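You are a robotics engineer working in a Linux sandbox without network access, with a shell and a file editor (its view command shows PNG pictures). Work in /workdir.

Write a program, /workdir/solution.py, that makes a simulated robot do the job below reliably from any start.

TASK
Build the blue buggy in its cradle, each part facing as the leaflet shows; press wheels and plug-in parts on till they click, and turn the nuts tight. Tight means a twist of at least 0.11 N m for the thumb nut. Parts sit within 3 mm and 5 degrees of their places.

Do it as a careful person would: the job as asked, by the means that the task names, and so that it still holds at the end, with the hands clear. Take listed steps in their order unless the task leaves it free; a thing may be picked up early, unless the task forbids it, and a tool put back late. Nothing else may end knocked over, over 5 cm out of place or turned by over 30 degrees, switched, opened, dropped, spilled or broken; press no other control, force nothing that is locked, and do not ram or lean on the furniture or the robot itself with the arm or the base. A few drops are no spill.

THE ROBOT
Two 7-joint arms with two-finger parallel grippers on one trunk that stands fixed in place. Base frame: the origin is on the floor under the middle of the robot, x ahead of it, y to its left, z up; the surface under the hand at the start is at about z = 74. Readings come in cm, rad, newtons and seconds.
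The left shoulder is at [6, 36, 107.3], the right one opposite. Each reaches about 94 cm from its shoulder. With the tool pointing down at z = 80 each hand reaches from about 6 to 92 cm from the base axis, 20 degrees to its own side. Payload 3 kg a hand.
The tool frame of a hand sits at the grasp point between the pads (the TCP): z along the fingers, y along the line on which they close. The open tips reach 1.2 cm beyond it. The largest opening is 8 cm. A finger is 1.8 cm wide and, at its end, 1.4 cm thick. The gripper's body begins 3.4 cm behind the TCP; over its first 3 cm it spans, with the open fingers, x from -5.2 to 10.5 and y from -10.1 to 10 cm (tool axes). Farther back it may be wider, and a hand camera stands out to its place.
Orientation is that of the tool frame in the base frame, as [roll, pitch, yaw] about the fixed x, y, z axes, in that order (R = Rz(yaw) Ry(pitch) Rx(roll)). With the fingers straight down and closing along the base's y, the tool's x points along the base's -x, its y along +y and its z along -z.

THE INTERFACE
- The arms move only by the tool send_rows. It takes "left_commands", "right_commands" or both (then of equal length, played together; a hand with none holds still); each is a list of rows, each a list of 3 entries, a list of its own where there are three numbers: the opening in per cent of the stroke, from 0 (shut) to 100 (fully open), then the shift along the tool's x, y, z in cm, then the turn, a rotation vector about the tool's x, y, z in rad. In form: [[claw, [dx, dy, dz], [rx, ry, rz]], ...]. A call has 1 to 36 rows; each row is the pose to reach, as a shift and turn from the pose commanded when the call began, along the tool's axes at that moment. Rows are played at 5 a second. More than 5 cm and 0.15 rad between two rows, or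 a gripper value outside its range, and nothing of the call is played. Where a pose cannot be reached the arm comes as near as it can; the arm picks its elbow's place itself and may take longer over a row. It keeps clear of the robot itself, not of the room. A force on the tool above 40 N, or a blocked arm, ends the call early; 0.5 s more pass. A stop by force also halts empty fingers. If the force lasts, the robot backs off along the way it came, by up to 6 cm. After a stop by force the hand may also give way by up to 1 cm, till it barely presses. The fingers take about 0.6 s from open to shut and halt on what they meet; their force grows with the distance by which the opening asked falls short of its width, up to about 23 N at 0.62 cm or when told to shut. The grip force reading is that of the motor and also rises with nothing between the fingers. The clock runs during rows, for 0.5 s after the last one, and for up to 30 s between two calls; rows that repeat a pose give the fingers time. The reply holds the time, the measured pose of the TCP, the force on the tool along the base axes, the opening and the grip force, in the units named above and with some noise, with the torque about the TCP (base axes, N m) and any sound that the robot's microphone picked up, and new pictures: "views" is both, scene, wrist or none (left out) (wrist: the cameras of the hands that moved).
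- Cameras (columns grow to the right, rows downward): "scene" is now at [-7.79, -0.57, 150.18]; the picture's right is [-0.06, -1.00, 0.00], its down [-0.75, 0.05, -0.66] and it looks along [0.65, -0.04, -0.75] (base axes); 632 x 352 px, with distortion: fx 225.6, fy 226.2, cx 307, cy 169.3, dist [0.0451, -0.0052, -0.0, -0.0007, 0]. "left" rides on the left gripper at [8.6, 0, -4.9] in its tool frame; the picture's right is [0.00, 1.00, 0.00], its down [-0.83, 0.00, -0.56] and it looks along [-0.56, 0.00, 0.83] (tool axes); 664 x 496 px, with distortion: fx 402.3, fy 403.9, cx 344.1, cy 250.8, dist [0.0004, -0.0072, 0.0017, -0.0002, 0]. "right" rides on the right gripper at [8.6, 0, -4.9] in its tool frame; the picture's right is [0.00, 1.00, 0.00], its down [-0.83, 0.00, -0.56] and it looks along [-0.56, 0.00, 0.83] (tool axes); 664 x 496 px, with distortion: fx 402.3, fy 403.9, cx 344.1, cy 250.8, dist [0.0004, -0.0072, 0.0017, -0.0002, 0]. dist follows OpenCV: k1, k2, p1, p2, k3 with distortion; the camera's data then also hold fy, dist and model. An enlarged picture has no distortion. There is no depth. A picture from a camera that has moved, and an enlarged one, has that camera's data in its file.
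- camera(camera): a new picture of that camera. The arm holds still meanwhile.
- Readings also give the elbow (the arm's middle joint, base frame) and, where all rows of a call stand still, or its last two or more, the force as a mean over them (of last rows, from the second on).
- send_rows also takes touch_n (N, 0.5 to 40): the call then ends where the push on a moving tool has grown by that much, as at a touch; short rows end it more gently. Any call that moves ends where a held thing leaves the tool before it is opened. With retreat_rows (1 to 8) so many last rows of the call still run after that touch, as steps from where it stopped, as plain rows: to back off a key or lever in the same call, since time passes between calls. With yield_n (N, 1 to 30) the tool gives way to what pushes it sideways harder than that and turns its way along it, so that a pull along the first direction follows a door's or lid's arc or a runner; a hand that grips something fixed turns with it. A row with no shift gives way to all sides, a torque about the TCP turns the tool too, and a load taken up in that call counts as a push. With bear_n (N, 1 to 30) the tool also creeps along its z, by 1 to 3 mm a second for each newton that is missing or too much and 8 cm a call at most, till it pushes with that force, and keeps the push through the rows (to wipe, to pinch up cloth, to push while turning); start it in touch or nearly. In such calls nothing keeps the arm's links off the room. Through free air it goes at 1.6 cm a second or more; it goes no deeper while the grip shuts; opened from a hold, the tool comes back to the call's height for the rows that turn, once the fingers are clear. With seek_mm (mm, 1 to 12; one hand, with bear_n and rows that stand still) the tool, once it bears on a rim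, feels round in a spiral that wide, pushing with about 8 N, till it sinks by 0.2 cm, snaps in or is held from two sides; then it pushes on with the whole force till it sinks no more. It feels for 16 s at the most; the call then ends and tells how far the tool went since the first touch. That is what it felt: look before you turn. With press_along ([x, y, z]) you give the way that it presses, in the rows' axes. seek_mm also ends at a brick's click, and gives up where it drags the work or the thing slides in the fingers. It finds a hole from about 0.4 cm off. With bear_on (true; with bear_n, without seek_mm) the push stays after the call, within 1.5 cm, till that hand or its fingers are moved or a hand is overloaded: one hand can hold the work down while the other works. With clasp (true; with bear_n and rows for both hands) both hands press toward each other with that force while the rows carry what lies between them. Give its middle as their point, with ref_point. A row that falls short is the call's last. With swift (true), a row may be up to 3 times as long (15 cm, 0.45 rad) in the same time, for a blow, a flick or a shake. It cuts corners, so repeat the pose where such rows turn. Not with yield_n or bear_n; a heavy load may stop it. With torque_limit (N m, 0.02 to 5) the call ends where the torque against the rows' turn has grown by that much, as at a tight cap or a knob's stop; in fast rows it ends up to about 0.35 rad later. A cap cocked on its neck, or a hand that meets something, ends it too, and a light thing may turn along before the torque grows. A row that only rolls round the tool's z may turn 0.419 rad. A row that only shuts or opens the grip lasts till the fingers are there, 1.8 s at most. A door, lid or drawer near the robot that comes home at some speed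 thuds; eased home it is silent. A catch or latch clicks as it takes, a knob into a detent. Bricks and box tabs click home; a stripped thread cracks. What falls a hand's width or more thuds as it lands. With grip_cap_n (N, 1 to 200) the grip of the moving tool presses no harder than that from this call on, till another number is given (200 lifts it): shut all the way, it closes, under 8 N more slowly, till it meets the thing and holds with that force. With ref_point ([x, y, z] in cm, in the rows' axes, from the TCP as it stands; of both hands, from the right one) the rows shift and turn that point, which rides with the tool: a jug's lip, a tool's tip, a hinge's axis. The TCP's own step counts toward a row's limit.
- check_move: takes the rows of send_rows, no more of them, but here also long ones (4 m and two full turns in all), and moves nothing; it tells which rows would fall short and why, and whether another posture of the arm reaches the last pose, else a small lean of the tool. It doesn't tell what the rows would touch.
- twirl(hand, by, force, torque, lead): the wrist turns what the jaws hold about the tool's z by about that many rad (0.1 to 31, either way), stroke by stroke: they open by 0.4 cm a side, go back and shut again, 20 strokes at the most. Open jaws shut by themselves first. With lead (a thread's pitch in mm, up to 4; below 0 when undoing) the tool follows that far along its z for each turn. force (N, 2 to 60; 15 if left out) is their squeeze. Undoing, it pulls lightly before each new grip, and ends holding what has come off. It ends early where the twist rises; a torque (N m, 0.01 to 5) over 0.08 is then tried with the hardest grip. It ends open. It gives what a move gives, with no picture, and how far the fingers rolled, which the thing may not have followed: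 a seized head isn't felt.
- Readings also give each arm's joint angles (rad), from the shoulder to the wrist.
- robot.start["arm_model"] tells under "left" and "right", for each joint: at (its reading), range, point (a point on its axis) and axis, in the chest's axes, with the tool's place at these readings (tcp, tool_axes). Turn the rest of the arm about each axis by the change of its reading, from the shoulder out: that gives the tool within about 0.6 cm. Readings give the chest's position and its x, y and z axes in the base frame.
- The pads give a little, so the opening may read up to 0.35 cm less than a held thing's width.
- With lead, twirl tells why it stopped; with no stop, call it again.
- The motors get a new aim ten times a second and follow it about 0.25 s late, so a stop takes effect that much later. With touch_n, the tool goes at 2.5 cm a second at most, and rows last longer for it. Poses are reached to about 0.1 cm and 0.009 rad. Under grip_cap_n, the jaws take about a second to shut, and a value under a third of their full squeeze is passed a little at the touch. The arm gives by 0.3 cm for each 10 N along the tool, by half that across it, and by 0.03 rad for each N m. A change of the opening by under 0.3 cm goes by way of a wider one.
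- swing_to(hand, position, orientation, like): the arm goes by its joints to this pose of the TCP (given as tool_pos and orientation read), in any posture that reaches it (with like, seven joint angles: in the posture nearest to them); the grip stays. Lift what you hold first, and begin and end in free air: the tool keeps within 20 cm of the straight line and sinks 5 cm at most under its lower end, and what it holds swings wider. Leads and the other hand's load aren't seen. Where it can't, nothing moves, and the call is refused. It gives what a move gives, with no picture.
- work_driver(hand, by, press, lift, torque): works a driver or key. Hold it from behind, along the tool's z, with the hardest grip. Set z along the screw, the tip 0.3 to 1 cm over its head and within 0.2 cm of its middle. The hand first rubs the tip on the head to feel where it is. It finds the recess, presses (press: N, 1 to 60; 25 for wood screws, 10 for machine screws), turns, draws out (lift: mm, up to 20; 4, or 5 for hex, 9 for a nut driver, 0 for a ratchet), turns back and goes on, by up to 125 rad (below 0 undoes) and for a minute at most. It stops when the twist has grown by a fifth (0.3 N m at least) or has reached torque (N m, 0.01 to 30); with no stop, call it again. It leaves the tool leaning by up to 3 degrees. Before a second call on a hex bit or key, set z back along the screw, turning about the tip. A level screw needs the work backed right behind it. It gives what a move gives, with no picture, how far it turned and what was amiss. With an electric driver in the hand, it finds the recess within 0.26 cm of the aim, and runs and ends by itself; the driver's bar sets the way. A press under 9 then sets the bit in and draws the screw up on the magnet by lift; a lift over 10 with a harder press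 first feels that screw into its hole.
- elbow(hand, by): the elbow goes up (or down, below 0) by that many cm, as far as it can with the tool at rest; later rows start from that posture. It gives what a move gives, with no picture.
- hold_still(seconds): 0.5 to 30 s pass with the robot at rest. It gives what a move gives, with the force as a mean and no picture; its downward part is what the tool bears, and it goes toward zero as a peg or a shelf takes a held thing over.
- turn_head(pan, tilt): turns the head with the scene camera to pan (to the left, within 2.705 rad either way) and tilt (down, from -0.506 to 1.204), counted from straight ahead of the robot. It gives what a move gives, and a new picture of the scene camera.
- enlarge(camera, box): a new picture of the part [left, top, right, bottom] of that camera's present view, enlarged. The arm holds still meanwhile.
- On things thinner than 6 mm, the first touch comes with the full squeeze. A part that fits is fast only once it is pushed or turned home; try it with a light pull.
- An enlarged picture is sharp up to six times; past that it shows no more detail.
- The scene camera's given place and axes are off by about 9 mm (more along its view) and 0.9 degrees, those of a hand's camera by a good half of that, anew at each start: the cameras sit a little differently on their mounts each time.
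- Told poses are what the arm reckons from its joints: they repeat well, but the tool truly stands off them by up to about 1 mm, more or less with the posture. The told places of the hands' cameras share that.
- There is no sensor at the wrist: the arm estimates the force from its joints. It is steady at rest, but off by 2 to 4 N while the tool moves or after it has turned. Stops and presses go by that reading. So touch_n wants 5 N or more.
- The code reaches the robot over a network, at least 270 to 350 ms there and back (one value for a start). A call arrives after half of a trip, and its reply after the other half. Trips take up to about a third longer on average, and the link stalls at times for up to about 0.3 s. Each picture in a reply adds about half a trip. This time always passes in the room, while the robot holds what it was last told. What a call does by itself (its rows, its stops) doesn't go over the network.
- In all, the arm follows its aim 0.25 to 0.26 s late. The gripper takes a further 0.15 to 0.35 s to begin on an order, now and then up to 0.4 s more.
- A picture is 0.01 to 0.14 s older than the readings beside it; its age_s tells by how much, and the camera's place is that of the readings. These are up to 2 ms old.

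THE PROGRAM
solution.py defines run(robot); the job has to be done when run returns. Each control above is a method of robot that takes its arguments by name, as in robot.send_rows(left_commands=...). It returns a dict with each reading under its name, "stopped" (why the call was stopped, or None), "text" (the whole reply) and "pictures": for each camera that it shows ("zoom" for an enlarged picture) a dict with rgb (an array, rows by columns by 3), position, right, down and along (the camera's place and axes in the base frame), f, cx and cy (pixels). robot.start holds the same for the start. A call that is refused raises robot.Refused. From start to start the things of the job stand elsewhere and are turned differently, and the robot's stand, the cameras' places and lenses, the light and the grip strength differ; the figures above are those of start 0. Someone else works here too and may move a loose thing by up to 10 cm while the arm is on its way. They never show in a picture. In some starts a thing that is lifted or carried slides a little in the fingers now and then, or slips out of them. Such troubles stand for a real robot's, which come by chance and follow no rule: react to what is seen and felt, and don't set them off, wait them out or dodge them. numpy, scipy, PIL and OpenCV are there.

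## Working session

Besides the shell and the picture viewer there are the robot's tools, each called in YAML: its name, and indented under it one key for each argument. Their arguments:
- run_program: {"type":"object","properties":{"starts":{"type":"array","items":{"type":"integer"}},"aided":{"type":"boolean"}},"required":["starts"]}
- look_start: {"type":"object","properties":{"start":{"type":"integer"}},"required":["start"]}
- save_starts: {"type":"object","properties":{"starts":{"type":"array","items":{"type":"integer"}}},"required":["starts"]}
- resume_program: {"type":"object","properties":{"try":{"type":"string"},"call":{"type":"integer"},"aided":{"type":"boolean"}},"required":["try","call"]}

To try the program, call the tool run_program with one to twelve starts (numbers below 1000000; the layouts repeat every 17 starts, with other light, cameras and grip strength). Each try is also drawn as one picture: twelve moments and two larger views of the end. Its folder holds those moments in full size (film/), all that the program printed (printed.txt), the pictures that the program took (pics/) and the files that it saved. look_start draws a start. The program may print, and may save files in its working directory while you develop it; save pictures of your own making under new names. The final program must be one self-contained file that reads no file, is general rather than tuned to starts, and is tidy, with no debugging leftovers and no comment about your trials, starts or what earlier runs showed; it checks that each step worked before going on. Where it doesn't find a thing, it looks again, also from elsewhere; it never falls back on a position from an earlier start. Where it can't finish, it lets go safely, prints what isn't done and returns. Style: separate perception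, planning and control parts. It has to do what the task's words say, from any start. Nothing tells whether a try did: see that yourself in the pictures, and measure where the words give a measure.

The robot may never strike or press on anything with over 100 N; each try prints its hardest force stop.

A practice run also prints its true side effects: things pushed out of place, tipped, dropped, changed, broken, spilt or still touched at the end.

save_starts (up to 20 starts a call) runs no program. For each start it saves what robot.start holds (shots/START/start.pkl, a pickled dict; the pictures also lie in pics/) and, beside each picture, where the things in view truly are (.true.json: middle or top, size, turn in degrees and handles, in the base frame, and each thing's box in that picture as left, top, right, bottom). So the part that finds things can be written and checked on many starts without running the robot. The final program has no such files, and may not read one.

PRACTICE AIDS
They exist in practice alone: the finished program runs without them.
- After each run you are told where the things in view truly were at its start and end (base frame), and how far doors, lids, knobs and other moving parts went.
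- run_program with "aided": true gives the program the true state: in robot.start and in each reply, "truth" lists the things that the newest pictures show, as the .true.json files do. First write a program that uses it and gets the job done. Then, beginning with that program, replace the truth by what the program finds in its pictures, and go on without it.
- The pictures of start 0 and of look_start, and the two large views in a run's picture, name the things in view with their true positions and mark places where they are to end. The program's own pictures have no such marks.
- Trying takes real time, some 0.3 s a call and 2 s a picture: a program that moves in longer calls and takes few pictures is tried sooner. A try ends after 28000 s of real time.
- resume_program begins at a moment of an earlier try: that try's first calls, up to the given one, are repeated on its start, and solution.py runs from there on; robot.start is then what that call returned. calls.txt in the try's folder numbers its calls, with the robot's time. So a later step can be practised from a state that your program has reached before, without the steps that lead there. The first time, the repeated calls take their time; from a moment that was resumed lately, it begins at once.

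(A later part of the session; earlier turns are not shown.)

```bash
cd /workdir; cat src/f_control.py
```

```text
# ======================================================================================
# Control
# ======================================================================================

class Trouble(Exception):
    """A step did not work."""


class Hand:
    """One arm's controls and readings in terms of poses, and what its fingers hold."""

    def __init__(self, robot, name, readings, linkage):
        self.robot, self.name, self.readings, self.linkage = robot, name, readings, linkage
        self.opening, self.mount_error = 8.0, np.eye(4)
        self.kind = self.grip = None

    def call(self, control, **arguments):
        try:
            reply = getattr(self.robot, control)(**arguments)
        except self.robot.Refused as refusal:
            raise Trouble(f'{control} was refused: {refusal}') from None
        self.readings.update(reply)
        return reply

    @property
    def tool(self):
        axes = Rotation.from_euler('xyz', self.readings[self.name + '_orientation'])
        return pose(axes.as_matrix(), self.readings[self.name + '_tool_pos'])

    @property
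    def joints(self):
        return np.array(self.readings[self.name + '_joint angles'])

    @property
    def gap(self):
        return self.readings[self.name + '_finger_gap']

    @property
    def force(self):
        return np.array(self.readings[self.name + '_force'])

    @property
    def load(self):
        return Part(self.kind.shape, self.tool @ inverse(self.grip.pose), self.kind)

    def holds(self, grip):
        return -0.45 < self.gap - grip.width < 0.25

    def bodies(self):
        return [Body(fingers(round(self.gap, 1)), self.tool), Body(PALM, self.tool)] + ([self.load] if self.kind else [])

    def points(self):
        """Rows of a point on the hand or its load, and the room that it needs."""
        points = hand_points(round(self.gap, 1), round(self.gap, 1))
        return np.r_[points, np.insert(apply(inverse(self.grip.pose), self.kind.shape.skin), 3, 0.1, 1)] if self.kind else points

    def send(self, rows, **options):
        """Plays rows of opening (cm), shift and turn."""
        rows = [[float(100 * gap / 8), np.array(move, float).tolist(), np.array(spin, float).tolist()] for gap, move, spin in rows]
        return self.call('send_rows', **{self.name + '_commands': rows}, **options)

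    def move(self, *legs, **options):
        """Goes in straight lines by legs of tool pose and cm per row."""
        rows, last = [], np.zeros(6)
        for target, pace in legs:
            step = step_between(np.eye(4), inverse(self.tool) @ target)
            count = int(max(np.linalg.norm((step - last)[:3]) / pace, np.linalg.norm((step - last)[3:]) / 0.12)) + 1
            rows += [(self.opening, row[:3], row[3:]) for row in np.linspace(last, step, min(count, 36 // len(legs)) + 1)[1:]]
            last = step
        return self.send(rows, **options)

    def reach(self, *legs, within=0.3, **options):
        """Like move, through what should be free air."""
        stopped = self.move(*legs, **options)['stopped']
        distance, angle = apart(self.tool, legs[-1][0])
        if distance > within or angle > 0.05:
            raise Trouble(f'the {self.name} hand fell {distance:.1f} cm short ({stopped})')

    def set_fingers(self, opening, **options):
        self.opening = min(8, opening)
        self.send([(self.opening, 0 * Z, 0 * Z)], **options)

    def close_on(self, kind, grip):
        self.set_fingers(0, grip_cap_n=200)
        if not self.holds(grip):
            raise Trouble(f'the fingers closed to {self.gap:.1f} cm on the {kind.name}')
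        self.kind, self.grip = kind, grip

    def check_load(self):
        if self.kind and not self.holds(self.grip):
            raise Trouble(f'the {self.kind.name} slipped from the fingers')

    def release(self, opening):
        self.kind = self.grip = None
        self.set_fingers(opening)

    def swing(self, joints):
        tool = self.linkage.forward(joints[None])[0][0]
        reply = self.call('swing_to', hand=self.name, position=tool[:3, 3].tolist(), like=joints.tolist(),
                          orientation=Rotation.from_matrix(tool[:3, :3]).as_euler('xyz').tolist())
        self.check_load()
        if apart(self.tool, tool)[0] > 1.5:
            raise Trouble(f'the {self.name} arm did not get there ({reply["stopped"]})')

    def look(self, others=(), at=None, radius=None):
        """A view from the hand's camera, enlarged round a point if one is given."""
        if at is None:
            picture = self.call('camera', camera=self.name)['pictures'][self.name]
        else:
            whole = self.robot.start['pictures'][self.name]
            size, local = np.array(whole['rgb'].shape[1::-1]), apply(inverse(self.tool @ CAMERA_MOUNT), at)
            half = size * np.clip(whole['f'] * radius / local[2] / size[1], 0.12, 0.5)
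            centre = np.clip((whole['cx'], whole['cy']) + whole['f'] * local[:2] / local[2], half, size - half)
            box = [int(v) for v in (*(centre - half), *(centre + half))]
            picture = self.call('enlarge', camera=self.name, box=box)['pictures']['zoom']
        return View(picture, self.mount_error, [self.bodies()[0], *others])

    def roll_range(self):
        """How far the last joint lets the tool roll, back and ahead."""
        sense = np.sign(self.linkage.axes[6] @ self.linkage.tool[:3, 2])
        return np.sort(sense * (np.array([self.linkage.lowest[6] + 0.05, self.linkage.highest[6] - 0.05]) - self.joints[6]))


class Builder:
    """Carries out the steps of the leaflet, and checks each by sight, touch and sound."""

    # Where each hand's camera looks from: x and y (to its own side) of the aim, heading, elevation, distance.
    SURVEY = [(0, 30, 0, 62, 40), (0, 32, 60, 55, 36), (0, 4, 28, 45, 30), (-3, 4, 0, 70, 36),
              (0, 8, -80, 40, 30), (3, 0, -140, 62, 32), (2, 32, -120, 66, 40)]
    HOVER = 5.0
    NUT_PITCH, NUT_RUN, NUT_TWIST = 0.08, 0.48, 0.17

    def __init__(self, robot):
        self.world = World(find_chassis(View(robot.start['pictures']['scene'])))
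        self.planner = Planner(robot.start, self.world)
        readings = dict(robot.start)
        self.hands = {name: Hand(robot, name, readings, self.planner.linkages[name]) for name in HANDS}
        self.active = None

    # ---- getting about

    def other(self, hand):
        return next(other for other in self.hands.values() if other is not hand)

    def rise(self, hand):
        """Lifts a hand straight up till it is over everything on the table."""
        top = self.planner.aloft(hand.tool, hand.points())
        height = top[2, 3] - hand.tool[2, 3]
        if height > 0.5:
            clear = above(hand.tool, min(height, 2.5))
            hand.reach((clear, 0.9), (self.planner.aloft(clear, hand.points()), 3.5), within=1)
            hand.check_load()

    def travel(self, stance, tool=None):
        """Swings an arm into a stance's posture, with its hand at or over a tool pose."""
        hand = self.hands[stance.hand]
        self.rise(hand)
        tool = self.planner.aloft(stance.tool if tool is None else tool, hand.points())
        goal = hand.linkage.descend(tool[None], stance.joints[None])[0][0]
        route = self.planner.route(hand.name, hand.joints, goal, hand.points(), self.other(hand).bodies())
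        if not route:
            raise Trouble(f'the {hand.name} arm has no free way')
        while route:
            try:
                hand.swing(route[0])
                route.pop(0)
            except Trouble as trouble:
                if 'refused' not in str(trouble) or np.abs(route[0] - hand.joints).max() < 0.3:
                    raise
                route.insert(0, (hand.joints + route[0]) / 2)
        return hand

    def rest(self, hand):
        stance = self.planner.rests[hand.name]
        if apart(hand.tool, stance.tool)[0] > 2:
            self.travel(stance)

    def go(self, stance, tool=None):
        """Like travel, with the other arm put out of the way first."""
        if not stance.hand:
            raise Trouble('no posture reaches there')
        self.rest(self.other(self.hands[stance.hand]))
        self.active = stance.hand
        return self.travel(stance, tool)

    # ---- looking

    def look_from(self, stances, at=None, radius=None):
        """Views from those of the stances that can be reached."""
        views = []
        for stance in stances:
            try:
                hand = self.go(stance)
                if hand.opening < 8:
                    hand.set_fingers(8)
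                views.append(hand.look((), at, radius))
            except Trouble:
                continue
        return views

    def sweep(self, name, veer=0):
        """Views of one hand's half of the table."""
        side = HANDS[name]
        return self.look_from(
            self.planner.viewpoint(name, apply(self.world.board, (x, y * side, 0)), (heading + veer) * side * DEG, elevation * DEG, distance, 0.5)
            for x, y, heading, elevation, distance in self.SURVEY)

    def circle(self, point, count, elevation, distance, radius=None):
        """Views of a point from several sides, by the hand that has it easiest."""
        first = min((self.planner.viewpoint(name, point, 0, elevation, distance, 3) for name in HANDS),
                    key=lambda stance: stance.cost + 0.4 * (stance.hand != self.active))
        if not first.hand:
            return []
        along = (first.tool @ CAMERA_MOUNT)[:3, 2]
        headings = np.arctan2(along[1], along[0]) - HANDS[first.hand] * np.radians([90, -80][:count - 1])
        others = [self.planner.viewpoint(first.hand, point, heading, elevation, distance, 0.6) for heading in headings]
        return self.look_from([first, *others], point if radius else None, radius)

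    def survey(self):
        """Finds the chassis, the cameras' true mounts, the board, the leaflet and the parts."""
        world = self.world
        for veer in 0, 25:
            views = {name: self.sweep(name, veer) for name in HANDS}
            everything = sum(views.values(), [])
            for view in everything:
                view.expect(world.fixtures()[:2])
            chassis, errors, counts = calibrate(search_level(CHASSIS, world.chassis, everything, (7, 7, 0.15)), views)
            world.board = world.buggy[0].pose = chassis
            if min(counts) >= 3:
                break
        else:
            raise Trouble('the chassis was not found')
        for hand in self.hands.values():
            hand.mount_error = errors[hand.name]
            for view in views[hand.name]:
                view.pose, view.tints = view.told @ hand.mount_error, None
        world.find_board(everything)
        world.find_leaflet(everything)
        world.take_stock(everything)

    def search(self, kind, places):
        """Looks for missing parts of a kind round some places, and then all over the table."""
        looks = [functools.partial(self.circle, place, 3, 58 * DEG, 30) for place in places]
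        looks += [functools.partial(self.sweep, name, veer) for veer in (30, -30) for name in HANDS]
        for look in looks:
            if self.world.missing(kind) and (views := look()):
                self.world.forget_absent(views)
                self.world.take_stock(views)

    def examine(self, part):
        views = self.circle(part.middle, 2, 50 * DEG, 23, part.shape.radius + 3)
        if not views:
            raise Trouble(f'no camera gets near the {part.kind.name}')
        self.world.examine(part, views)

    def check_grip(self, hand, others=()):
        """Sees how the load sits in the fingers, and gives the view."""
        view = hand.look(others)
        hand.check_load()
        held = self.world.find_held(hand.load, hand.tool, view)
        if held.quality < 0.35:
            raise Trouble(f'the {hand.kind.name} does not sit in the fingers as it should')
        hand.grip = replace(hand.grip, pose=inverse(held.pose) @ hand.tool)
        return view

    # ---- handling

    def take(self, part, stance):
        hand = self.go(stance, above(stance.tool, self.HOVER))
        hand.opening = stance.opening
        hand.reach((above(stance.tool, self.HOVER), 3), within=0.5)
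        grip = inverse(part.pose) @ stance.tool
        if not self.world.confirm(part, hand.look()):
            raise Trouble(f'the {part.kind.name} does not lie as it did')
        tool = part.pose @ grip
        if room(tool, hand_points(stance.grip.width + 0.1, stance.opening), self.world.bodies(part)) < -0.5:
            raise Trouble(f'the fingers have no room at the {part.kind.name}')
        hand.reach((above(tool, 3), 1), (tool, 0.5), touch_n=8, within=0.2)
        hand.close_on(part.kind, stance.grip)
        self.world.loose.remove(part)
        self.rise(hand)

    def hand_over(self, give, receive):
        giver = self.travel(give)
        giver.reach((give.tool, 2))
        grip = inverse(giver.load.pose) @ receive.tool
        self.check_grip(giver)
        taker = self.other(giver)
        taker.set_fingers(receive.opening)
        tool = giver.load.pose @ grip
        if room(tool, hand_points(receive.grip.width, receive.opening), giver.bodies()[:2]) < 0:
            raise Trouble(f'the {giver.kind.name} has slid out of the other hand\'s reach')
        self.travel(receive, tool @ shift(-8 * Z))
        taker.reach((tool @ shift(-4 * Z), 1), (tool, 0.5), touch_n=8, within=0.2)
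        taker.close_on(giver.kind, receive.grip)
        giver.release(give.opening)
        giver.reach((giver.tool @ shift(-8 * Z), 1.5), within=1)
        taker.check_load()

    def set_down(self, hand, stance=None):
        """Puts the load on a free spot, upright if it can be."""
        kind = hand.kind
        for turned in np.eye(4), lying(hand.load), pose(hand.load.pose[:3, :3]):
            if not (stance and stance.hand):
                stance = self.planner.setting_down(hand.name, kind, [hand.grip], None, turned).best(0)
        self.go(stance)
        hand.reach((shift(2.5 * Z) @ stance.tool, 2.5))
        hand.move((shift(-0.1 * Z) @ stance.tool, 0.2), touch_n=6)
        part = hand.load
        hand.release(stance.opening)
        self.world.loose.append(part)
        self.rise(hand)

    def aim(self, hand, seat):
        """The tool pose that seats the load, from one view of both the load and the buggy."""
        self.world.follow_buggy([self.check_grip(hand)], [hand.load])
        return nearest_twin(hand.kind, self.world.chassis @ seat, hand.load.pose) @ hand.grip.pose

    def line_up(self, hand, seat):
        """Brings the load to just before its seat, and gives the tool pose that seats it."""
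        before = shift(self.world.chassis[:3, :3] @ hand.kind.outward(seat) * (hand.kind.travel + 0.6))
        for _ in range(4):
            goal = self.aim(hand, seat)
            if room(goal, hand_points(hand.grip.width + 0.1, hand.grip.width + 0.1), self.world.bodies()) < -0.5:
                raise Trouble(f'the {hand.kind.name} has slid too far in the fingers')
            distance, angle = apart(hand.tool, before @ goal)
            if distance < 0.3 and angle < 0.04:
                return goal
            hand.reach((shift(Z * min(distance, 2) / 2) @ before @ goal, 2), (before @ goal, 0.5))
        raise Trouble(f'the {hand.kind.name} does not stay still in the fingers')

    def push_home(self, hand, seat, goal, harder):
        """Slides the load onto its seat, and tells whether it went all the way, with a click if it should."""
        kind = hand.kind
        outward = self.world.chassis[:3, :3] @ kind.outward(seat)
        rest = self.NUT_RUN if kind.joint == 'screws' else 0
        beyond, force = (0.45, 11) if kind.joint == 'clicks' else (0.15, 6)
        legs = (kind.travel + 0.45, 0.15), (rest + 0.2, 0.12 + kind.travel / 15), (rest - beyond - 0.1 * harder, 0.08)
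        reply = hand.move(*((shift(outward * height) @ goal, pace) for height, pace in legs), touch_n=force + 3 * harder)
        hand.check_load()
        if kind.joint == 'clicks':
            return 'snap' in reply['text']
        return (hand.tool[:3, 3] - goal[:3, 3]) @ outward < rest + 0.15

    def screw_down(self, hand, seat):
        """Runs a nut down its thread with a light grip, then turns it till the wrist feels the twist."""
        opening, rise = hand.grip.width + 0.9, self.NUT_PITCH / (2 * np.pi)
        left = self.NUT_RUN / rise + 1
        nut = hand.load.pose[:3, 3]
        heading = np.arctan2(-hand.tool[1, 0], -hand.tool[0, 0])
        hand.release(opening)
        hand.reach((shift(nut + 1.5 * Z) @ turn(heading * Z) @ turn(np.pi * Y), 0.5))

        def rolls(gap, start, end, sunk):
            count = int(abs(end - start) / 0.4) + 1
            return [(gap, sunk * Z, angle * Z) for angle in np.linspace(start, end, count + 1)]

        while left > 0.3:
            back, ahead = hand.roll_range()
            stroke = min(left, ahead - back)
            rows = rolls(opening, 0, back, 0) + [(opening, rise * stroke * Z, back * Z)] + rolls(0, back, back + stroke, rise * stroke)
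            if stopped := hand.send(rows, grip_cap_n=9)['stopped']:
                raise Trouble(f'the nut does not run down ({stopped})')
            left -= stroke
        hand.send(rolls(opening, 0, np.mean(hand.roll_range()), 0), grip_cap_n=200)
        for _ in range(5):
            reply = hand.call('twirl', hand=hand.name, by=10, lead=10 * self.NUT_PITCH, torque=self.NUT_TWIST)
            if 'torque asked' in (reply['stopped'] or ''):
                return
        raise Trouble('the nut does not get tight')

    def check_seated(self, hand, kind, seat):
        """Sees that a part sits in its place. If it does not, it counts as loose again."""
        views = [hand.look()]
        for _ in range(2):
            part = self.world.find_seated(kind, seat, views)
            distance, angle = mismatch(kind, part.pose, self.world.chassis @ seat)
            if part.quality > 0.4 and distance < 0.24 and angle < 4 * DEG:
                return self.world.fill(kind, seat)
            if len(views) == 1:
                views = self.circle(part.middle, 2, 45 * DEG, 23, 8) or views
        self.world.loose.append(replace(part, quality=0))
        raise Trouble(f'the {kind.name} does not sit in its place')

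    def fit(self, stance, seat):
        """Puts a hand's load on a seat."""
        kind = self.hands[stance.hand].kind
        outward = self.world.chassis[:3, :3] @ kind.outward(seat)
        hand = self.go(stance, shift(outward * (kind.travel + 0.6) + 2 * Z) @ stance.tool)
        for attempt in range(4):
            goal = self.line_up(hand, seat)
            if self.push_home(hand, seat, goal, min(attempt, 2)):
                break
            hand.reach((shift(outward * (kind.travel + 0.6)) @ goal, 0.5))
        else:
            raise Trouble(f'the {kind.name} does not go home')
        if kind.joint == 'screws':
            self.screw_down(hand, seat)
        else:
            hand.release(stance.opening)
        hand.reach((above(hand.tool, 2), 0.7), (above(hand.tool, self.HOVER), 2))
        self.check_seated(hand, kind, seat)

    def let_go(self):
        """Frees both hands without dropping anything, and lifts them clear."""
        for hand in sorted(self.hands.values(), key=lambda hand: bool(hand.kind)):
            if hand.kind and hand.gap > 0.3:
                self.set_down(hand)
            elif hand.kind or hand.opening < hand.gap - 0.2:
                hand.release(hand.gap + 0.8)
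            self.rise(hand)

    # ---- the job

    def carry_out(self, move):
        self.take(move.part, move.take)
        if move.give:
            self.hand_over(move.give, move.receive)
        if move.seat is None:
            self.set_down(self.hands[move.leave.hand], move.leave)
        else:
            self.fit(move.leave, move.seat)

    def install(self, kind):
        """Fills all seats of a kind."""
        world, places, reason = self.world, [], 'it takes too many moves'
        for _ in range(8 + 4 * len(kind.seats)):
            if not world.open_seats(kind):
                return
            self.search(kind, places)
            if not world.parts(kind):
                raise Trouble(f'no {kind.name} is in sight')
            move = self.planner.next_move(world.parts(kind), world.open_seats(kind), self.active)
            part = move.part or min(world.parts(kind), key=lambda part: part.examined)
            places = [part.middle]
            if not move.part and part.examined:
                raise Trouble(f'no hand can get at the {kind.name}')
            try:
                if part.examined or move.part and part.level and part.quality > 0.7:
                    self.carry_out(move)
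                else:
                    self.examine(part)
            except Trouble as trouble:
                reason, part.examined, part.quality = trouble, False, 0
                places.append(world.chassis[:3, 3])
                self.planner.failures += [stance for stance in (move.take, move.leave) if stance]
                self.let_go()
        if world.open_seats(kind):
            raise Trouble(reason)

    def build(self):
        self.survey()
        for kind in KINDS:
            self.planner.failures = []
            self.install(kind)

    def withdraw(self):
        self.let_go()
        for hand in sorted(self.hands.values(), key=lambda hand: hand.name != self.active):
            self.rest(hand)


def run(robot):
    builder = Builder(robot)
    for step in builder.build, builder.withdraw:
        try:
            step()
        except Trouble as trouble:
            print(f'Stopped: {trouble}.')
    left = [f'{len(seats)} x {kind.name}' for kind in KINDS if (seats := builder.world.open_seats(kind))]
    print(f'Not fitted: {", ".join(left)}.' if left else 'The buggy is built.')
```

```bash
cd /workdir; cat dev/trailer.py dev/build.sh dev/lib.py dev/t22.py dev/t23.py dev/t16.py dev/stock_all.sh dev/flt.py
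```

```text
# ---- development harness (not part of the final program)
import os, time, pickle, traceback, sys
cv2.setNumThreads(1)
np.set_printoptions(suppress=True, precision=2, linewidth=250)
_LOG = open(os.environ.get('DEVLOG', 'log.txt'), 'w'); _S = {'clock': 0, 'n': 0, 't0': time.time(), 'truth': [], 'depth': 0}
_NAMES = {'drive motor':'motor','buggy battery':'battery','deck spacer':'spacer','upper deck':'deck','drive wheel':'wheel','thumb nut':'nut','computer board':'computer','driver board':'driver','range finder':'sensor','light bar':'strip'}
def _say(*a): print('%d %.0fs' % (_S['n'], _S['clock']), ' '.join(' '.join(map(str, a)).split()).replace('[ ', '['), file=_LOG, flush=True)
def _rpy(T): return Rotation.from_matrix(T[:3, :3]).as_euler('xyz', degrees=True).round().astype(int)
def _d(A, B):
    s = step_between(A, B); return '%s %s' % (s[:3].round(2), (s[3:] / DEG).round(1))
def _part(p):
    s = '%s %s %s q%.2f' % (p.kind.name, p.middle.round(1), _rpy(p.pose), p.quality)
    c = [t for t in _S['truth'] if _NAMES.get(t['name']) == p.kind.name]
    if c:
        t = min(c, key=lambda t: np.linalg.norm(t['centre'] - p.middle)); s += ' err%s' % (p.middle - t['centre']).round(2)
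    return s
def _st(s): return '-' if not s or not s.hand else '%s lean%.0f w%.1f c%.1f' % (s.hand[0], np.arccos(np.clip(-s.tool[2, 2], -1, 1)) / DEG, s.grip.width, s.cost + s.grip.cost)
class _Rec:
    def __init__(s, robot):
        s._r = robot; s.start = robot.start; s.Refused = robot.Refused; s._f = open(os.environ.get('DEVREC', 'rec.pkl'), 'wb'); s._dump('start', {}, robot.start)
    def _dump(s, name, kw, r):
        if isinstance(r, dict): r = dict(r, pictures={k: dict(p, rgb=cv2.imencode('.png', p['rgb'])[1]) for k, p in r.get('pictures', {}).items()})
        pickle.dump((name, kw, r), s._f); s._f.flush()
    def __getattr__(s, name):
        def f(**kw):
            try: r = getattr(s._r, name)(**kw)
            except s.Refused as e:
                _say('REFUSED', name, str(e)[:150]); s._dump(name, kw, str(e)); raise
            _S['n'] += 1; _S['clock'] = r.get('clock', _S['clock'])
            if r.get('pictures'): _S['truth'] = r.get('truth', [])
            s._dump(name, kw, r)
            heard = [l for l in r['text'].split('\n') if 'heard' in l]
            h = kw.get('hand') or ('left' if 'left_commands' in kw else 'right')
            if r['stopped'] or heard or name == 'twirl': _say('   ', name, str(r['stopped']).replace('the force on the tool changed by as much as was asked', 'TOUCH').split(';')[0], *heard, 'F', r.get(h + '_force'), r.get('fingers rolled', ''))
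            if os.path.exists('/workdir/STOP'): raise SystemExit
            return r
        return f
def _wrap(cls, name, before=None, after=None):
    f = getattr(cls, name)
    def g(self, *a, **k):
        m = before(self, *a, **k) if before else None
        r = f(self, *a, **k)
        if after: after(self, r, m, *a)
        return r
    setattr(cls, name, g)
_wrap(Trouble, '__init__', lambda s, m: _say('TROUBLE', m))
_wrap(World, 'take_stock', lambda s, v: list(s.loose), lambda s, r, m, v: ([_say('  found', _part(p)) for p in s.loose if p not in m and (m or p.quality < 0.7 or p.pose[2, 2] < .99 and p.kind.name not in ('spacer', 'motor'))], _say('stock: missing', [k.name for k in KINDS if s.missing(k)], 'chassis', s.chassis[:3, 3])))
_wrap(World, 'forget_absent', lambda s, v: list(s.loose), lambda s, r, m, v: [_say('  forgot', _part(p)) for p in m if p not in s.loose])
_wrap(World, 'examine', lambda s, p, v: p.pose, lambda s, r, m, p, v: _say('  examine', _part(p), len(v), 'moved %.2f %.2f' % mismatch(p.kind, m, p.pose)))
_wrap(World, 'confirm', lambda s, p, v: p.pose, lambda s, r, m, p, v: _say('  confirm', r, _part(p), _d(m, p.pose), 'q', np.array(_S['q'][:1] + [max(_S['q'][1:] or [0])])))
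_wrap(World, 'prepare', lambda s, *a: _S.update(q=[]))
_wrap(World, 'follow_buggy', lambda s, *a: s.chassis, lambda s, r, m, *a: _say('  buggy %.2f' % r, _d(s.board, s.chassis)))
_wrap(World, 'find_held', lambda s, *a: _S.update(q=[]), lambda s, r, m, p, T, v: _say('  held', _d(inverse(T) @ p.pose @ shift(p.shape.middle), inverse(T) @ r.pose @ shift(p.shape.middle)), 'q', np.array(_S['q'][:1] + [max(_S['q'][1:])]), *_part(r).partition(' err')[1:]))
_wrap(World, 'find_seated', None, lambda s, r, m, k, seat, v: _say('  seated', k.name, _d(s.chassis @ seat @ shift(k.shape.middle), r.pose @ shift(k.shape.middle)), 'q%.2f' % r.quality))
_wrap(Planner, 'next_move', lambda s, *a, **k: time.process_time(), lambda s, m, t, *a: _say('PLAN', _part(m.part).partition(' err')[0] if m.part else None, '|', _st(m.take), '|', _st(m.leave), 'SPOT' if m.seat is None else m.seat[:2, 3], 'HANDOVER' if m.give else '', '%.0fs' % (time.process_time() - t)))
_wrap(Builder, 'push_home', lambda s, h, *a: h.force, lambda s, r, m, h, seat, goal, *a: _say('  push', r, _d(goal, h.tool), 'dF', h.force - m))
_wrap(Hand, 'close_on', None, lambda s, r, m, k, g: _say('  gap', s.gap, s.readings[s.name + '_grasp_force']))
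_judge = judge
def judge(*a, **k):
    p = _judge(*a, **k); _S.setdefault('q', []).append(p.quality); return p
_run = run
def run(robot):
    try: _run(_Rec(robot))
    except SystemExit: pass
    except Exception: _LOG.write(traceback.format_exc()); print('CRASH')
    _say('END real %.0fs cpu %.0fs' % (time.time() - _S['t0'], time.process_time()))
cd /workdir; export LC_ALL=C
if [ "$1" = final ]; then cat src/*.py > solution.py; else cat src/*.py dev/trailer.py > solution.py; fi
python -m py_compile solution.py && wc -l solution.py; rm -rf __pycache__ STOP
import sys,pickle,time,os,glob
os.environ['OMP_NUM_THREADS']=os.environ['OPENBLAS_NUM_THREADS']='1'
sys.path.insert(0,'/workdir/dev')
for f in sorted(glob.glob('/workdir/src/*.py')): exec(compile(open(f).read(),f,'exec'))
from mont import mont
from data import survey as survey_data, start as start_data
np.set_printoptions(suppress=True,precision=2,linewidth=200); cv2.setNumThreads(1)
K={k.name:k for k in KINDS}
def rpy(T): return Rotation.from_matrix(T[:3,:3]).as_euler('xyz',degrees=True).round(1)
def mkview(p,err=np.eye(4)): return View(p,err,[Body(fingers(round(p['gap'],1)),p['tool'])] if 'tool' in p else [])
def draw(v,bodies,others=(),scale=1,crop=None,gamma=0.7,size=None):
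    im=(255*(v.rgb[:,:,::-1]/255.)**gamma).astype(np.uint8); off=np.zeros(2)
    if size:
        c=v.project(bodies[0].middle); r=v.focal/v.local(bodies[0].middle)[2]*(bodies[0].shape.radius+(crop or 0.5)); scale=size/2/r; off=c-r
        im=cv2.warpAffine(im,np.array([[scale,0,-off[0]*scale],[0,scale,-off[1]*scale]]),(size,size),flags=cv2.INTER_CUBIC)
    else: im=cv2.warpAffine(im,np.array([[scale,0,0],[0,scale,0.]]),(int(im.shape[1]*scale),int(im.shape[0]*scale)),flags=cv2.INTER_CUBIC)
    for b in bodies:
        for p in (v.project(outline(b,v,[o for o in [*bodies,*others] if o is not b])[0])-off)*scale: cv2.circle(im,tuple((p*16).round().astype(int)),10,(255,0,255),-1,cv2.LINE_AA,4)
    return np.ascontiguousarray(im[::-1,::-1])
def paint_stats(pairs):
    "pairs: (view, bodies)"
    D={}
    for v,bodies in pairs:
        v.tints=None; v.expect(bodies)
        g=np.stack(np.meshgrid(np.arange(0,v.size[0],2),np.arange(0,v.size[1],2)),-1); rays=unit(np.insert((g-v.centre)/v.focal,2,1,-1))@v.pose[:3,:3].T
        d,p=first_hits(bodies,v.eye,rays.reshape(-1,3)); p[first_hits(v.hand,v.eye,rays.reshape(-1,3))[0]<d]=-1; p=p.reshape(g.shape[:2])
        for i,n in enumerate(PAINT_NAMES):
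            m=cv2.erode(np.uint8(p==i),None)>0; t=v.tints[::2,::2][m]
            if len(t): D.setdefault(n,[]).append(t[np.random.randint(len(t),size=min(len(t),150))])
    for n in D:
        t=np.array([k[i] for k,i in zip(TINT_TICKS,np.unravel_index(np.concatenate(D[n]),[len(k) for k in TINT_TICKS]))]).T; t+=(np.random.rand(*t.shape)-.5)*[.1,.02,.02]
        m=np.median(t,0); h=unit(m[1:]+0.01); q=lambda x:np.percentile(x,[3,16,50,84,97]).round(3)
        print(f'{n:7s}',len(t),'L',q(t[:,0]),'ab %.3f %.3f'%tuple(m[1:]),'rad',q((t[:,1:]-m[1:])@h)*100,'tan',q((t[:,1:]-m[1:])@[h[1],-h[0]])*100)
NAMES={'drive motor':'motor','buggy battery':'battery','deck spacer':'spacer','upper deck':'deck','drive wheel':'wheel','thumb nut':'nut','computer board':'computer','driver board':'driver','range finder':'sensor','light bar':'strip'}
def truths(shots):
    T={}
    for p in shots:
        for t in p.get('read',{}).get('truth',[]): T[(t['name'],tuple(np.round(t['centre'],0)))]=t
    return [dict(t,kind=NAMES[t['name']]) for t in T.values()]
def versus(part,T):
    c=[t for t in T if t['kind']==part.kind.name]; tilt=np.arccos(np.clip(part.pose[2,2],-1,1))/DEG
    s='%-8s %s tilt %3.0f yaw %4.0f q %.2f (%.2f %.2f)'%(part.kind.name,part.middle.round(1),tilt,rpy(part.pose)[2],part.quality,*getattr(part,'why',(0,0)))
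    if not c: return s,0,0
    t=min(c,key=lambda t:np.linalg.norm(t['centre']-part.middle)); d=np.linalg.norm(t['centre']-part.middle); tt=t.get('tilt',0)
    z=part.skin[:,2]; dz=np.abs([z.min(),z.max()]-np.array(t['foot_top_z'])).max() if 'foot_top_z' in t else 0
    return s+' | d %.2f dz %.2f tilt %s'%(d,dz,tt),d,dz
exec(open('/workdir/dev/lib.py').read())
def desc(s):
    T=s.tool; return '%s lean %2.0f w%.1f+%.1f c%.1f+%.1f'%(s.hand[0],np.arccos(np.clip(-T[2,2],-1,1))/DEG,s.grip.width,s.opening-s.grip.width,s.cost,s.grip.cost)
for k in map(int,sys.argv[2:]):
    c,err,b,l,P=pickle.load(open(f'/workdir/dev/stock{k}.pkl','rb'))
    w=World(c); w.leaflet=[Body(LEAFLET,l),Body(LEAFLET_BASE,l@inverse(LEAFLET_LEAN))]; w.loose=[Part(K[n].shape,T,K[n]) for n,T in P]
    pl=Planner(start_data(k),w); active=None; t0=time.time()
    for kind in KINDS:
        seats=list(kind.seats)
        for it in range(8):
            parts=[p for p in w.loose if p.kind is kind]
            if not parts or not seats: break
            t=time.time(); m=pl.next_move(parts,seats,active)
            if not m.part: print(k,kind.name,'NO PLAN',[(p.middle,rpy(p.pose)) for p in parts],'%.1fs'%(time.time()-t)); break
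            if m.cost>float(sys.argv[1]) or m.seat is None or m.give: print(k,m.part.kind.name,(m.part.middle-c[:3,3]).round(),'|',desc(m.take),'|',desc(m.leave),'SPOT' if m.seat is None else m.seat[:2,3],'HANDOVER %.1f'%m.give.cost if m.give else '','%.1fs'%(time.time()-t))
            active=m.leave.hand
            if m.seat is None: m.part.pose=Relief(w.fixtures(),c[:3,3]).settle(m.part.shape,levelled(m.part.shape,m.leave.tool@inverse(m.leave.grip.pose))[None])[0]
            else: w.loose.remove(m.part); seats=[s for s in seats if s is not m.seat]; w.buggy.append(Body(kind.shape,c@m.seat))
        for s in seats: w.buggy.append(Body(kind.shape,c@s))
        w.loose=[p for p in w.loose if p.kind is not kind]
    print(k,'%.0fs'%(time.time()-t0),flush=True)
exec(open('/workdir/dev/lib.py').read())
ims=[]; prof=[]
for k in (0,1,3,5,10,12,14):
    S=survey_data(k)[:-1]; c,err,b,l,P=pickle.load(open(f'/workdir/dev/stock{k}.pkl','rb'))
    T=[T for n,T in P if n=='battery'][0]
    if T[2,2]<-0.5: T=T@OVER
    V=[mkview(p,err[p['hand']]) for p in S]
    for F in T@spins(2):
        x,z=np.meshgrid(np.arange(-4.6,4.6,0.03),np.arange(1.65,-1.65,-0.03)); pts=apply(F,np.dstack([x,np.full(x.shape,-1.2),z]))
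        sc=lambda v:unit(v.eye-F[:3,3])@-F[:3,1]/np.linalg.norm(v.eye-F[:3,3])*v.contains(v.project(pts)).all()
        v=max(V,key=sc); im=cv2.remap(v.rgb,np.float32(v.project(pts)),None,cv2.INTER_CUBIC); ims.append(np.uint8(np.clip(im[:,:,::-1]*(170/np.median(im)),0,255)))
mont(ims,4,'/workdir/dev/v.png')
exec(open('/workdir/dev/lib.py').read())
CAL=pickle.load(open('/workdir/dev/calib.pkl','rb'))
for k in map(int,sys.argv[1:]):
    S=survey_data(k)[:-1]; c,err=CAL[k]; t=time.time(); T=truths(S)
    V=[mkview(p,err[p['hand']]) for p in S]
    w=World(c); w.find_board(V); a=w.find_leaflet(V)
    print('==',k,'board',step_between(c,w.board)[:3],rpy(w.board),'leaflet',w.leaflet[0].pose[:3,3]-c[:3,3],rpy(w.leaflet[0].pose),'%.1fs'%(time.time()-t))
    for kind in sorted(KINDS,key=lambda k:-appearance(k.shape)[2].mean()):
        w.log=[]; ok=w.take_stock(kind,len(kind.seats),V)
        if not ok: print('MISSING',kind.name)
        for p in w.log: print('  +' if p in w.loose else '  -',versus(p,T)[0])
    print('%.1fs'%(time.time()-t))
    pickle.dump((c,err,w.board,w.leaflet[0].pose,[(p.kind.name,p.pose) for p in w.loose]),open(f'/workdir/dev/stock{k}.pkl','wb'))
cd /workdir; (python dev/t16.py 0 1 2 3 4 5 6 7 > /tmp/a.txt &  python dev/t16.py 8 9 10 11 12 13 14 15 16 > /tmp/b.txt; wait)
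cat /tmp/a.txt /tmp/b.txt | python dev/flt.py
import sys,re
for l in sys.stdin:
    l=l.rstrip()
    if l.startswith('=='): k=l[3:5]; continue
    m=re.search(r' q ([-\d.]+)',l); d=re.search(r'\| d ([\d.]+) dz ([\d.]+)',l)
    if not m:
        if not l.endswith('s'): print(k,l)
        continue
    q=float(m[1])
    if l[2]=='+' and (q<0.64 or d and (float(d[1])>0.45 or abs(float(re.search('tilt +(\d+)',l)[1])%180-float(l.split()[-1])%180)>5 and 'motor' not in l)): print(k,re.sub(' +',' ',l))
```

```bash
cd /workdir; sh dev/build.sh
```

```text
1971 solution.py
```

run_program:
  starts: [15]
  aided: true

```text
start 15: the program ran to its end; ended at 1094 s after 392 calls; force stops 0; side effects: none; picture: runs/017_start15/film.png
truly, at the start (base frame, cm): drive motor middle [41.6, 14.4, 76.9], turned 5.0 degrees; drive motor middle [41.6, -12.3, 76.9], turned 175.0 degrees; buggy battery middle [47.6, 34.5, 77.4], turned 98.0 degrees; deck spacer middle [30.7, 12.6, 75.9], turned 92.0 degrees; deck spacer middle [53.5, 38.8, 75.9], turned 61.0 degrees; deck spacer middle [62.1, 18.9, 77.7], turned 3.0 degrees; deck spacer middle [31.9, 8.7, 75.9], turned -175.0 degrees; upper deck middle [56.1, -14.2, 77.4], turned -90.0 degrees; drive wheel middle [46.1, 22.0, 76.5], turned 130.0 degrees; drive wheel middle [33.9, -32.3, 76.5], turned 75.0 degrees; thumb nut middle [63.3, 10.7, 76.4], turned -128.0 degrees; thumb nut middle [70.8, 35.3, 74.6], turned 34.0 degrees; thumb nut middle [47.6, 13.3, 76.4], turned 73.0 degrees; thumb nut middle [41.1, 8.6, 76.4], turned -1.0 degrees; computer board middle [63.4, -30.3, 76.8], turned 70.0 degrees; driver board middle [47.3, -26.0, 76.9], turned 149.0 degrees
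truly, at the end (base frame, cm): drive motor middle [52.1, -12.7, 77.4], turned -87.0 degrees; drive motor middle [51.7, -4.7, 79.9], turned 93.0 degrees; deck spacer middle [45.4, -5.8, 80.5], turned -70.0 degrees; deck spacer middle [57.3, -12.1, 78.3], turned -169.0 degrees; deck spacer middle [45.7, -12.7, 78.4], turned 11.0 degrees; upper deck middle [51.4, -9.5, 81.3], turned 93.0 degrees; drive wheel middle [46.0, 22.0, 76.5], turned 130.0 degrees; drive wheel middle [33.9, -32.3, 76.5], turned 75.0 degrees; thumb nut middle [45.7, -13.5, 81.1], turned 14.0 degrees; thumb nut middle [39.7, -11.1, 76.4], turned 108.0 degrees; thumb nut middle [57.0, -6.2, 83.5], turned -103.0 degrees; thumb nut middle [42.2, -2.4, 78.6], turned -113.0 degrees; computer board middle [63.4, -30.3, 76.8], turned 70.0 degrees; driver board middle [47.3, -26.0, 76.9], turned 149.0 degrees; range finder middle [59.2, -22.4, 77.2], turned 13.0 degrees; light bar middle [65.8, 37.9, 74.8], turned -5.0 degrees
Stopped: the right hand fell 1.1 cm short (stopped in row 8 (right hand): the force on the tool changed by as much as was asked; the commanded pose now lies on the row's line, as far along as the tool got).
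Not fitted: 3 x nut, 2 x wheel, 1 x computer, 1 x driver, 1 x sensor, 2 x strip.
```

```bash
cd /workdir; cut -c1-220 runs/017_start15/log.txt | head -120
```

```text
30 50s found battery [47.6 34.5 77.4] [180 0 -172] q0.98 err[-0.02 -0.01 -0.03]
30 50s found strip [65.8 37.6 74.7] [-180 0 86] q0.80
30 50s stock: missing [] chassis [48.01 1.03 78.39]
30 50s PLAN motor [41.6 14.4 76.9] [0 0 0] q0.92 | r lean0 w1.9 c1.1 | r lean0 w1.9 c0.3 [-0.7 3.58] 6s
33 87s confirm True motor [41.6 14.4 76.9] [0 0 0] q0.92 err[0.03 0.03 0.02] [0.05 0.04 0.03] [-0. -0. -0.3] q [1. 0.98]
35 92s gap 1.8 22.6
38 96s held [-0.02 0.05 -0.03] [0.2 0. 0.3] q [0.89 0.9 ] err [0.05 0.1 0.12]
38 96s buggy 0.73 [0.02 0.03 0.09] [-0. -0.1 -0. ]
40 99s held [0.01 -0.04 -0.01] [-0.1 0. -0.1] q [0.85 0.86] err [0.01 0.06 0.08]
40 99s buggy 0.71 [0.03 0.05 0.09] [-0.1 -0. -0. ]
41 103s push True [-0.03 0.02 -0.02] [-0. -0.2 0.1] dF [-1.1 0.7 3.4]
44 107s buggy 0.74 [-0.01 0.02 0.12] [-0.1 -0. 0. ]
44 107s seated motor [-0.04 0.03 0.05] [0.6 -0.2 0.3] q1.02
44 107s PLAN motor [41.6 -12.3 76.9] [-180 0 0] q0.94 | l lean0 w1.9 c1.0 | l lean0 w1.9 c0.3 [-0.7 -3.58] 3s
49 120s confirm True motor [41.7 -12.3 76.9] [-180 0 0] q0.94 err[0.08 0.02 0.03] [0.09 0.06 0.02] [0. -0. 0.1] q [0.96 0.95]
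51 125s gap 1.8 22.6
54 128s held [-0.01 -0.01 -0.02] [-0. -0.1 0.2] q [0.93 0.93] err [0.09 0.01 0.07]
54 128s buggy 0.66 [0.02 0.03 0.08] [0.1 0.1 0.1]
56 131s held [0.02 0.06 0. ] [0.1 -0.3 0. ] q [0.84 0.84] err [0.1 0.1 0.06]
56 131s buggy 0.66 [0.01 0.05 0.14] [0.1 -0. 0.1]
57 135s push True [0.01 -0.04 -0.06] [-0.1 0. 0.1] dF [-0.4 -0.8 1.4]
60 139s buggy 0.65 [0. -0.01 0.12] [0.1 0. 0. ]
60 139s seated motor [0.02 -0.02 0.01] [-0.6 -0.2 -0. ] q1.03
60 139s PLAN battery [47.6 34.5 77.4] [180 0 -172] q0.98 | l lean11 w2.4 c0.0 | r lean0 w2.4 c0.2 [0. 0.] HANDOVER 9s
64 154s confirm True battery [47.7 34.6 77.4] [180 0 -172] q0.98 err[0.07 0.06 -0. ] [0.08 0.07 0.02] [-0. -0. 0.1] q [0.9 0.97]
66 159s gap 2.38 23.1
70 167s held [0.11 0.04 -0.03] [0. 0.2 -0.1] q [0.71 0.72] err [0.08 0.07 0.05]
74 178s gap 2.38 22.9
79 189s held [-0.1 0.03 -0.05] [0. 0. 0.] q [0.98 0.98] err [0.02 0.03 0.05]
79 189s buggy 0.76 [-0.04 0.01 0.1 ] [-0. -0.1 0.2]
81 191s held [-0.01 -0.01 -0.01] [0. 0. 0.] q [1. 1.01] err [0.06 0.02 0.06]
81 191s buggy 0.70 [-0.04 0.02 0.13] [-0. -0.1 0.2]
82 196s push True [0.03 -0.02 -0.02] [0.2 0.2 0. ] dF [0. -1.9 3.3]
85 200s buggy 0.70 [-0.07 0.02 0.12] [-0.1 0.1 0.1]
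85 200s seated battery [-0. -0.01 -0.05] [0.1 0. 0.1] q1.10
85 200s PLAN spacer [31.9 8.7 75.9] [180 0 -48] q0.88 | r lean0 w1.2 c0.0 | r lean0 w1.2 c0.0 [5.8 3.6] 1s
88 205s confirm True spacer [31.9 8.8 75.9] [180 0 -48] q0.88 err[0. 0.09 0.04] [0.05 0.06 0.01] [-0. 0. -0.2] q [0.6 0.65]
90 210s gap 1.12 23.3
93 214s held [-0.05 0.06 -0.09] [0.6 0.3 -0. ] q [0.88 0.89] err [-0.05 0.13 0.04]
93 214s buggy 0.76 [-0.08 -0.02 0.09] [0.1 -0. 0.1]
95 216s held [0.03 -0.05 -0. ] [0. 0.2 0. ] q [0.89 0.9 ] err [-0.03 0.09 0.08]
95 216s buggy 0.78 [-0.07 -0. 0.1 ] [0. -0.1 0.2]
96 222s push True [0.07 0.08 -0. ] [0. 0. -0.2] dF [-0.1 -0.2 2.2]
99 225s buggy 0.78 [-0.07 0.01 0.11] [0.1 -0. 0.2]
99 225s seated spacer [-0.02 0.03 0.02] [-0.3 -0.1 -0.1] q0.85
99 225s PLAN spacer [30.6 12.6 75.9] [0 0 -15] q0.89 | r lean0 w1.2 c0.1 | r lean0 w1.2 c0.0 [5.8 -3.6] 1s
103 232s confirm True spacer [30.7 12.7 75.9] [0 0 -16] q0.89 err[-0.01 0.09 0.03] [0.06 0.05 0.01] [-0. -0. -1.2] q [0.6 0.66]
105 238s gap 1.12 22.5
108 242s held [-0.01 0.03 -0.03] [-0.3 0.2 -0. ] q [0.81 0.83] err [-0.07 0.09 0.1 ]
108 242s buggy 0.83 [-0.06 0.01 0.11] [0.1 -0. 0.2]
110 244s held [-0.02 0.01 -0.01] [-0. 0. -0.] q [0.87 0.88] err [0.01 0.06 0.11]
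110 244s buggy 0.81 [-0.05 0.04 0.09] [0.1 0. 0.3]
111 250s push True [0.03 0. 0.03] [0.1 0. 0.2] dF [-2.7 0.8 4.3]
114 254s buggy 0.81 [-0.07 0.05 0.1 ] [0.2 -0.1 0.3]
114 254s seated spacer [0.05 -0.06 0.06] [-0.2 -0. -0. ] q1.00
114 254s PLAN spacer [62.1 18.9 77.7] [180 0 98] q0.75 | l lean0 w1.2 c0.0 | l lean0 w1.2 c0.0 [-5.8 3.6] 2s
119 265s confirm True spacer [62.2 18.9 77.7] [-180 0 99] q0.75 err[0.11 0.02 -0. ] [0.07 -0.02 0.01] [0. 0. 0.8] q [0.96 0.98]
121 270s gap 1.08 22.7
124 274s held [-0.02 0.07 -0.08] [0.1 0.5 -0. ] q [0.7 0.72] err [0.15 0.02 0.08]
124 274s buggy 0.74 [0.01 0.01 0.12] [0. -0.1 0.2]
126 277s held [0.02 -0.03 -0.01] [0. 0.2 0. ] q [0.82 0.81] err [0.08 0.02 0.1 ]
126 277s buggy 0.76 [0.02 -0.01 0.13] [0.1 -0.1 0.2]
127 283s send_rows stopped in row 19 (left hand): TOUCH F [0.6, -1.6, 0.8]
127 283s push True [0.01 0.06 -0.02] [-0.2 -0.2 -0.1] dF [1.2 -3.7 1.1]
130 286s buggy 0.74 [-0.02 0.02 0.13] [0.1 0.1 0.3]
130 286s seated spacer [-0.01 0.04 0.06] [-0.1 0. 0. ] q1.02
130 286s PLAN spacer [53.5 38.8 75.8] [180 0 62] q0.81 | l lean0 w1.2 c0.1 | l lean0 w1.2 c0.0 [-5.8 -3.6] 0s
134 292s confirm True spacer [53.6 38.9 75.9] [-180 0 61] q0.81 err[0.13 0.06 -0.04] [0.1 0.02 0.01] [0. 0.1 -0.9] q [0.55 0.62]
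136 297s gap 1.12 22.6
139 302s held [-0.01 0.03 -0.11] [0.1 0.7 0. ] q [0.72 0.75] err [0.14 0.02 0.1 ]
139 302s buggy 0.70 [-0.03 0.04 0.12] [0.1 0.1 0.4]
141 304s held [0.06 -0.02 -0.01] [0. 0.3 0. ] q [0.8 0.82] err [0.14 0.1 0.04]
141 304s buggy 0.73 [-0.02 0.03 0.11] [0. 0. 0.3]
142 309s send_rows stopped in row 18 (left hand): TOUCH F [-0.1, -0.4, 1.9]
142 309s push True [0.04 0.03 -0.03] [0.2 0.2 0.2] dF [-1. 0. 3.3]
145 313s buggy 0.73 [-0.03 -0.01 0.1 ] [0. 0.2 -0.3]
145 313s seated spacer [-0.01 0.01 0.05] [-0.1 -0.1 -0. ] q0.99
145 313s PLAN deck [56.1 -14.2 77.4] [0 0 0] q1.02 | l lean0 w1.4 c0.4 | l lean0 w1.4 c0.0 [0. 0.] 0s
149 319s confirm True deck [56.2 -14.2 77.4] [0 0 0] q1.02 err[0.05 0.05 0.03] [0.04 0.01 0.06] [0. 0.1 -0.2] q [1.03 1.03]
151 324s gap 1.33 23.0
154 328s held [-0. 0.05 -0.07] [-0. -0.2 0.1] q [0.8 0.8] err [0.01 0.08 0.04]
154 328s buggy 0.75 [-0.03 0.02 0.09] [0. 0. -0.3]
156 331s held [0.02 -0. -0.05] [-0.1 -0. -0. ] q [0.83 0.83] err [0.05 0.07 0.08]
156 331s buggy 0.66 [-0.03 0.02 0.05] [0.1 -0. -0.2]
157 336s send_rows stopped in row 16 (left hand): TOUCH F [-1.2, 2.1, 1.5]
157 336s push True [-0.02 -0.06 0.11] [0.2 0.1 -0.3] dF [-3.6 2.8 2.3]
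160 339s buggy 0.67 [0.03 0.08 0.03] [0. -0. 0.3]
160 339s seated deck [-0.04 -0.13 0.1 ] [-0.1 0.4 -0.6] q0.84
160 339s PLAN nut [63.3 10.7 76.4] [0 0 -29] q0.97 | l lean0 w2.0 c0.1 | l lean1 w2.0 c0.1 [5.8 3.6] 1s
163 344s confirm True nut [63.4 10.7 76.4] [0 0 -29] q0.97 err[0.1 0.02 0. ] [0.06 0. 0.01] [-0. -0. 0.7] q [0.99 0.99]
165 349s gap 1.87 23.1
168 352s held [-0.08 0.04 -0.13] [0.1 0.1 -0. ] q [0.99 0.99] err [0.14 0.03 0.04]
168 352s buggy 0.73 [-0.05 -0.03 0.17] [0.3 0.1 -0.3]
170 355s held [0.05 0.02 0.06] [0. -0. -0.] q [0.9 0.9] err [0.12 0.02 0.09]
170 355s buggy 0.68 [-0.03 -0.03 0.14] [0.3 0.1 -0.2]
171 358s push True [0.02 0.03 0.41] [-0.3 -0.4 -0.1] dF [0.7 1.1 -1.2]
183 473s twirl the twist at the wrist rose to the torque asked for F [0.2, -1.3, -2.2] 6.737
185 475s buggy 0.75 [-0.02 -0.04 0.13] [0.1 -0. -0.7]
185 475s seated nut [0.04 0.02 0.03] [-0. 0.1 -0. ] q1.08
185 475s PLAN nut [70.8 35.3 74.5] [0 0 -94] q0.95 | l lean0 w2.0 c0.2 | l lean4 w2.0 c0.1 [5.8 -3.6] 1s
188 481s confirm True nut [71. 35.3 74.5] [0 0 -93] q0.95 err[0.17 0.03 -0.08] [0.14 0.03 0.01] [-0. -0. 0.9] q [0.98 0.99]
190 486s gap 1.91 23.4
192 490s swing_to stopped (left hand): the held thing left the tool heard: thud F [-1.7, 0.6, -0.2]
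192 490s TROUBLE the nut slipped from the fingers
200 507s found nut [68.6 23.6 74.9] [90 0 -68] q0.94 err[0.01 -0.07 0.04]
200 507s stock: missing [] chassis [47.98 0.99 78.5 ]
200 507s PLAN nut [47.6 13.3 76.4] [0 0 -26] q0.96 | l lean0 w2.0 c0.2 | l lean4 w2.0 c0.1 [-5.8 -3.6] 1s
203 515s confirm True nut [47.7 13.2 76.4] [0 0 -28] q0.96 err[0.05 -0.08 -0.01] [0.05 -0.1 0.01] [-0. -0. -1.7] q [0.96 0.96]
205 520s gap 1.87 22.9
208 524s held [-0.03 0.05 -0.12] [0.1 -0.2 0. ] q [0.96 0.97] err [0.07 -0.03 0.07]
208 524s buggy 0.74 [0.08 -0.01 0.11] [0. 0.2 -0.9]
210 527s held [0.05 0.02 0.02] [-0. -0.1 0. ] q [0.96 0.96] err [0.08 -0.06 0.08]
210 527s buggy 0.68 [0.22 -0.01 0.11] [0. 0.4 -1.1]
211 531s push True [0.04 -0.05 0.53] [-0.1 -0.2 0.3] dF [0.8 0.2 3.3]
217 565s send_rows stopped in row 17 (left hand): the held thing left the tool F [2.5, -1.1, 0.2]
217 565s TROUBLE the nut does not run down (stopped in row 17 (left hand): the held thing left the tool; the commanded pose is now the measured one)
225 579s forgot nut [41.1 8.6 76.4] [0 0 -173] q1.02 err[-1.23 -0.25 -0.01]
225 579s found nut [42.2 8.9 76.4] [0 0 -177] q1.04 err[-0.05 0.04 0.01]
225 579s found nut [45.8 -3.6 83.6] [-1 -16 110] q0.86 err[0.03 -0.01 0.09]
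225 579s stock: missing [] chassis [48.22 1.02 78.49]
```

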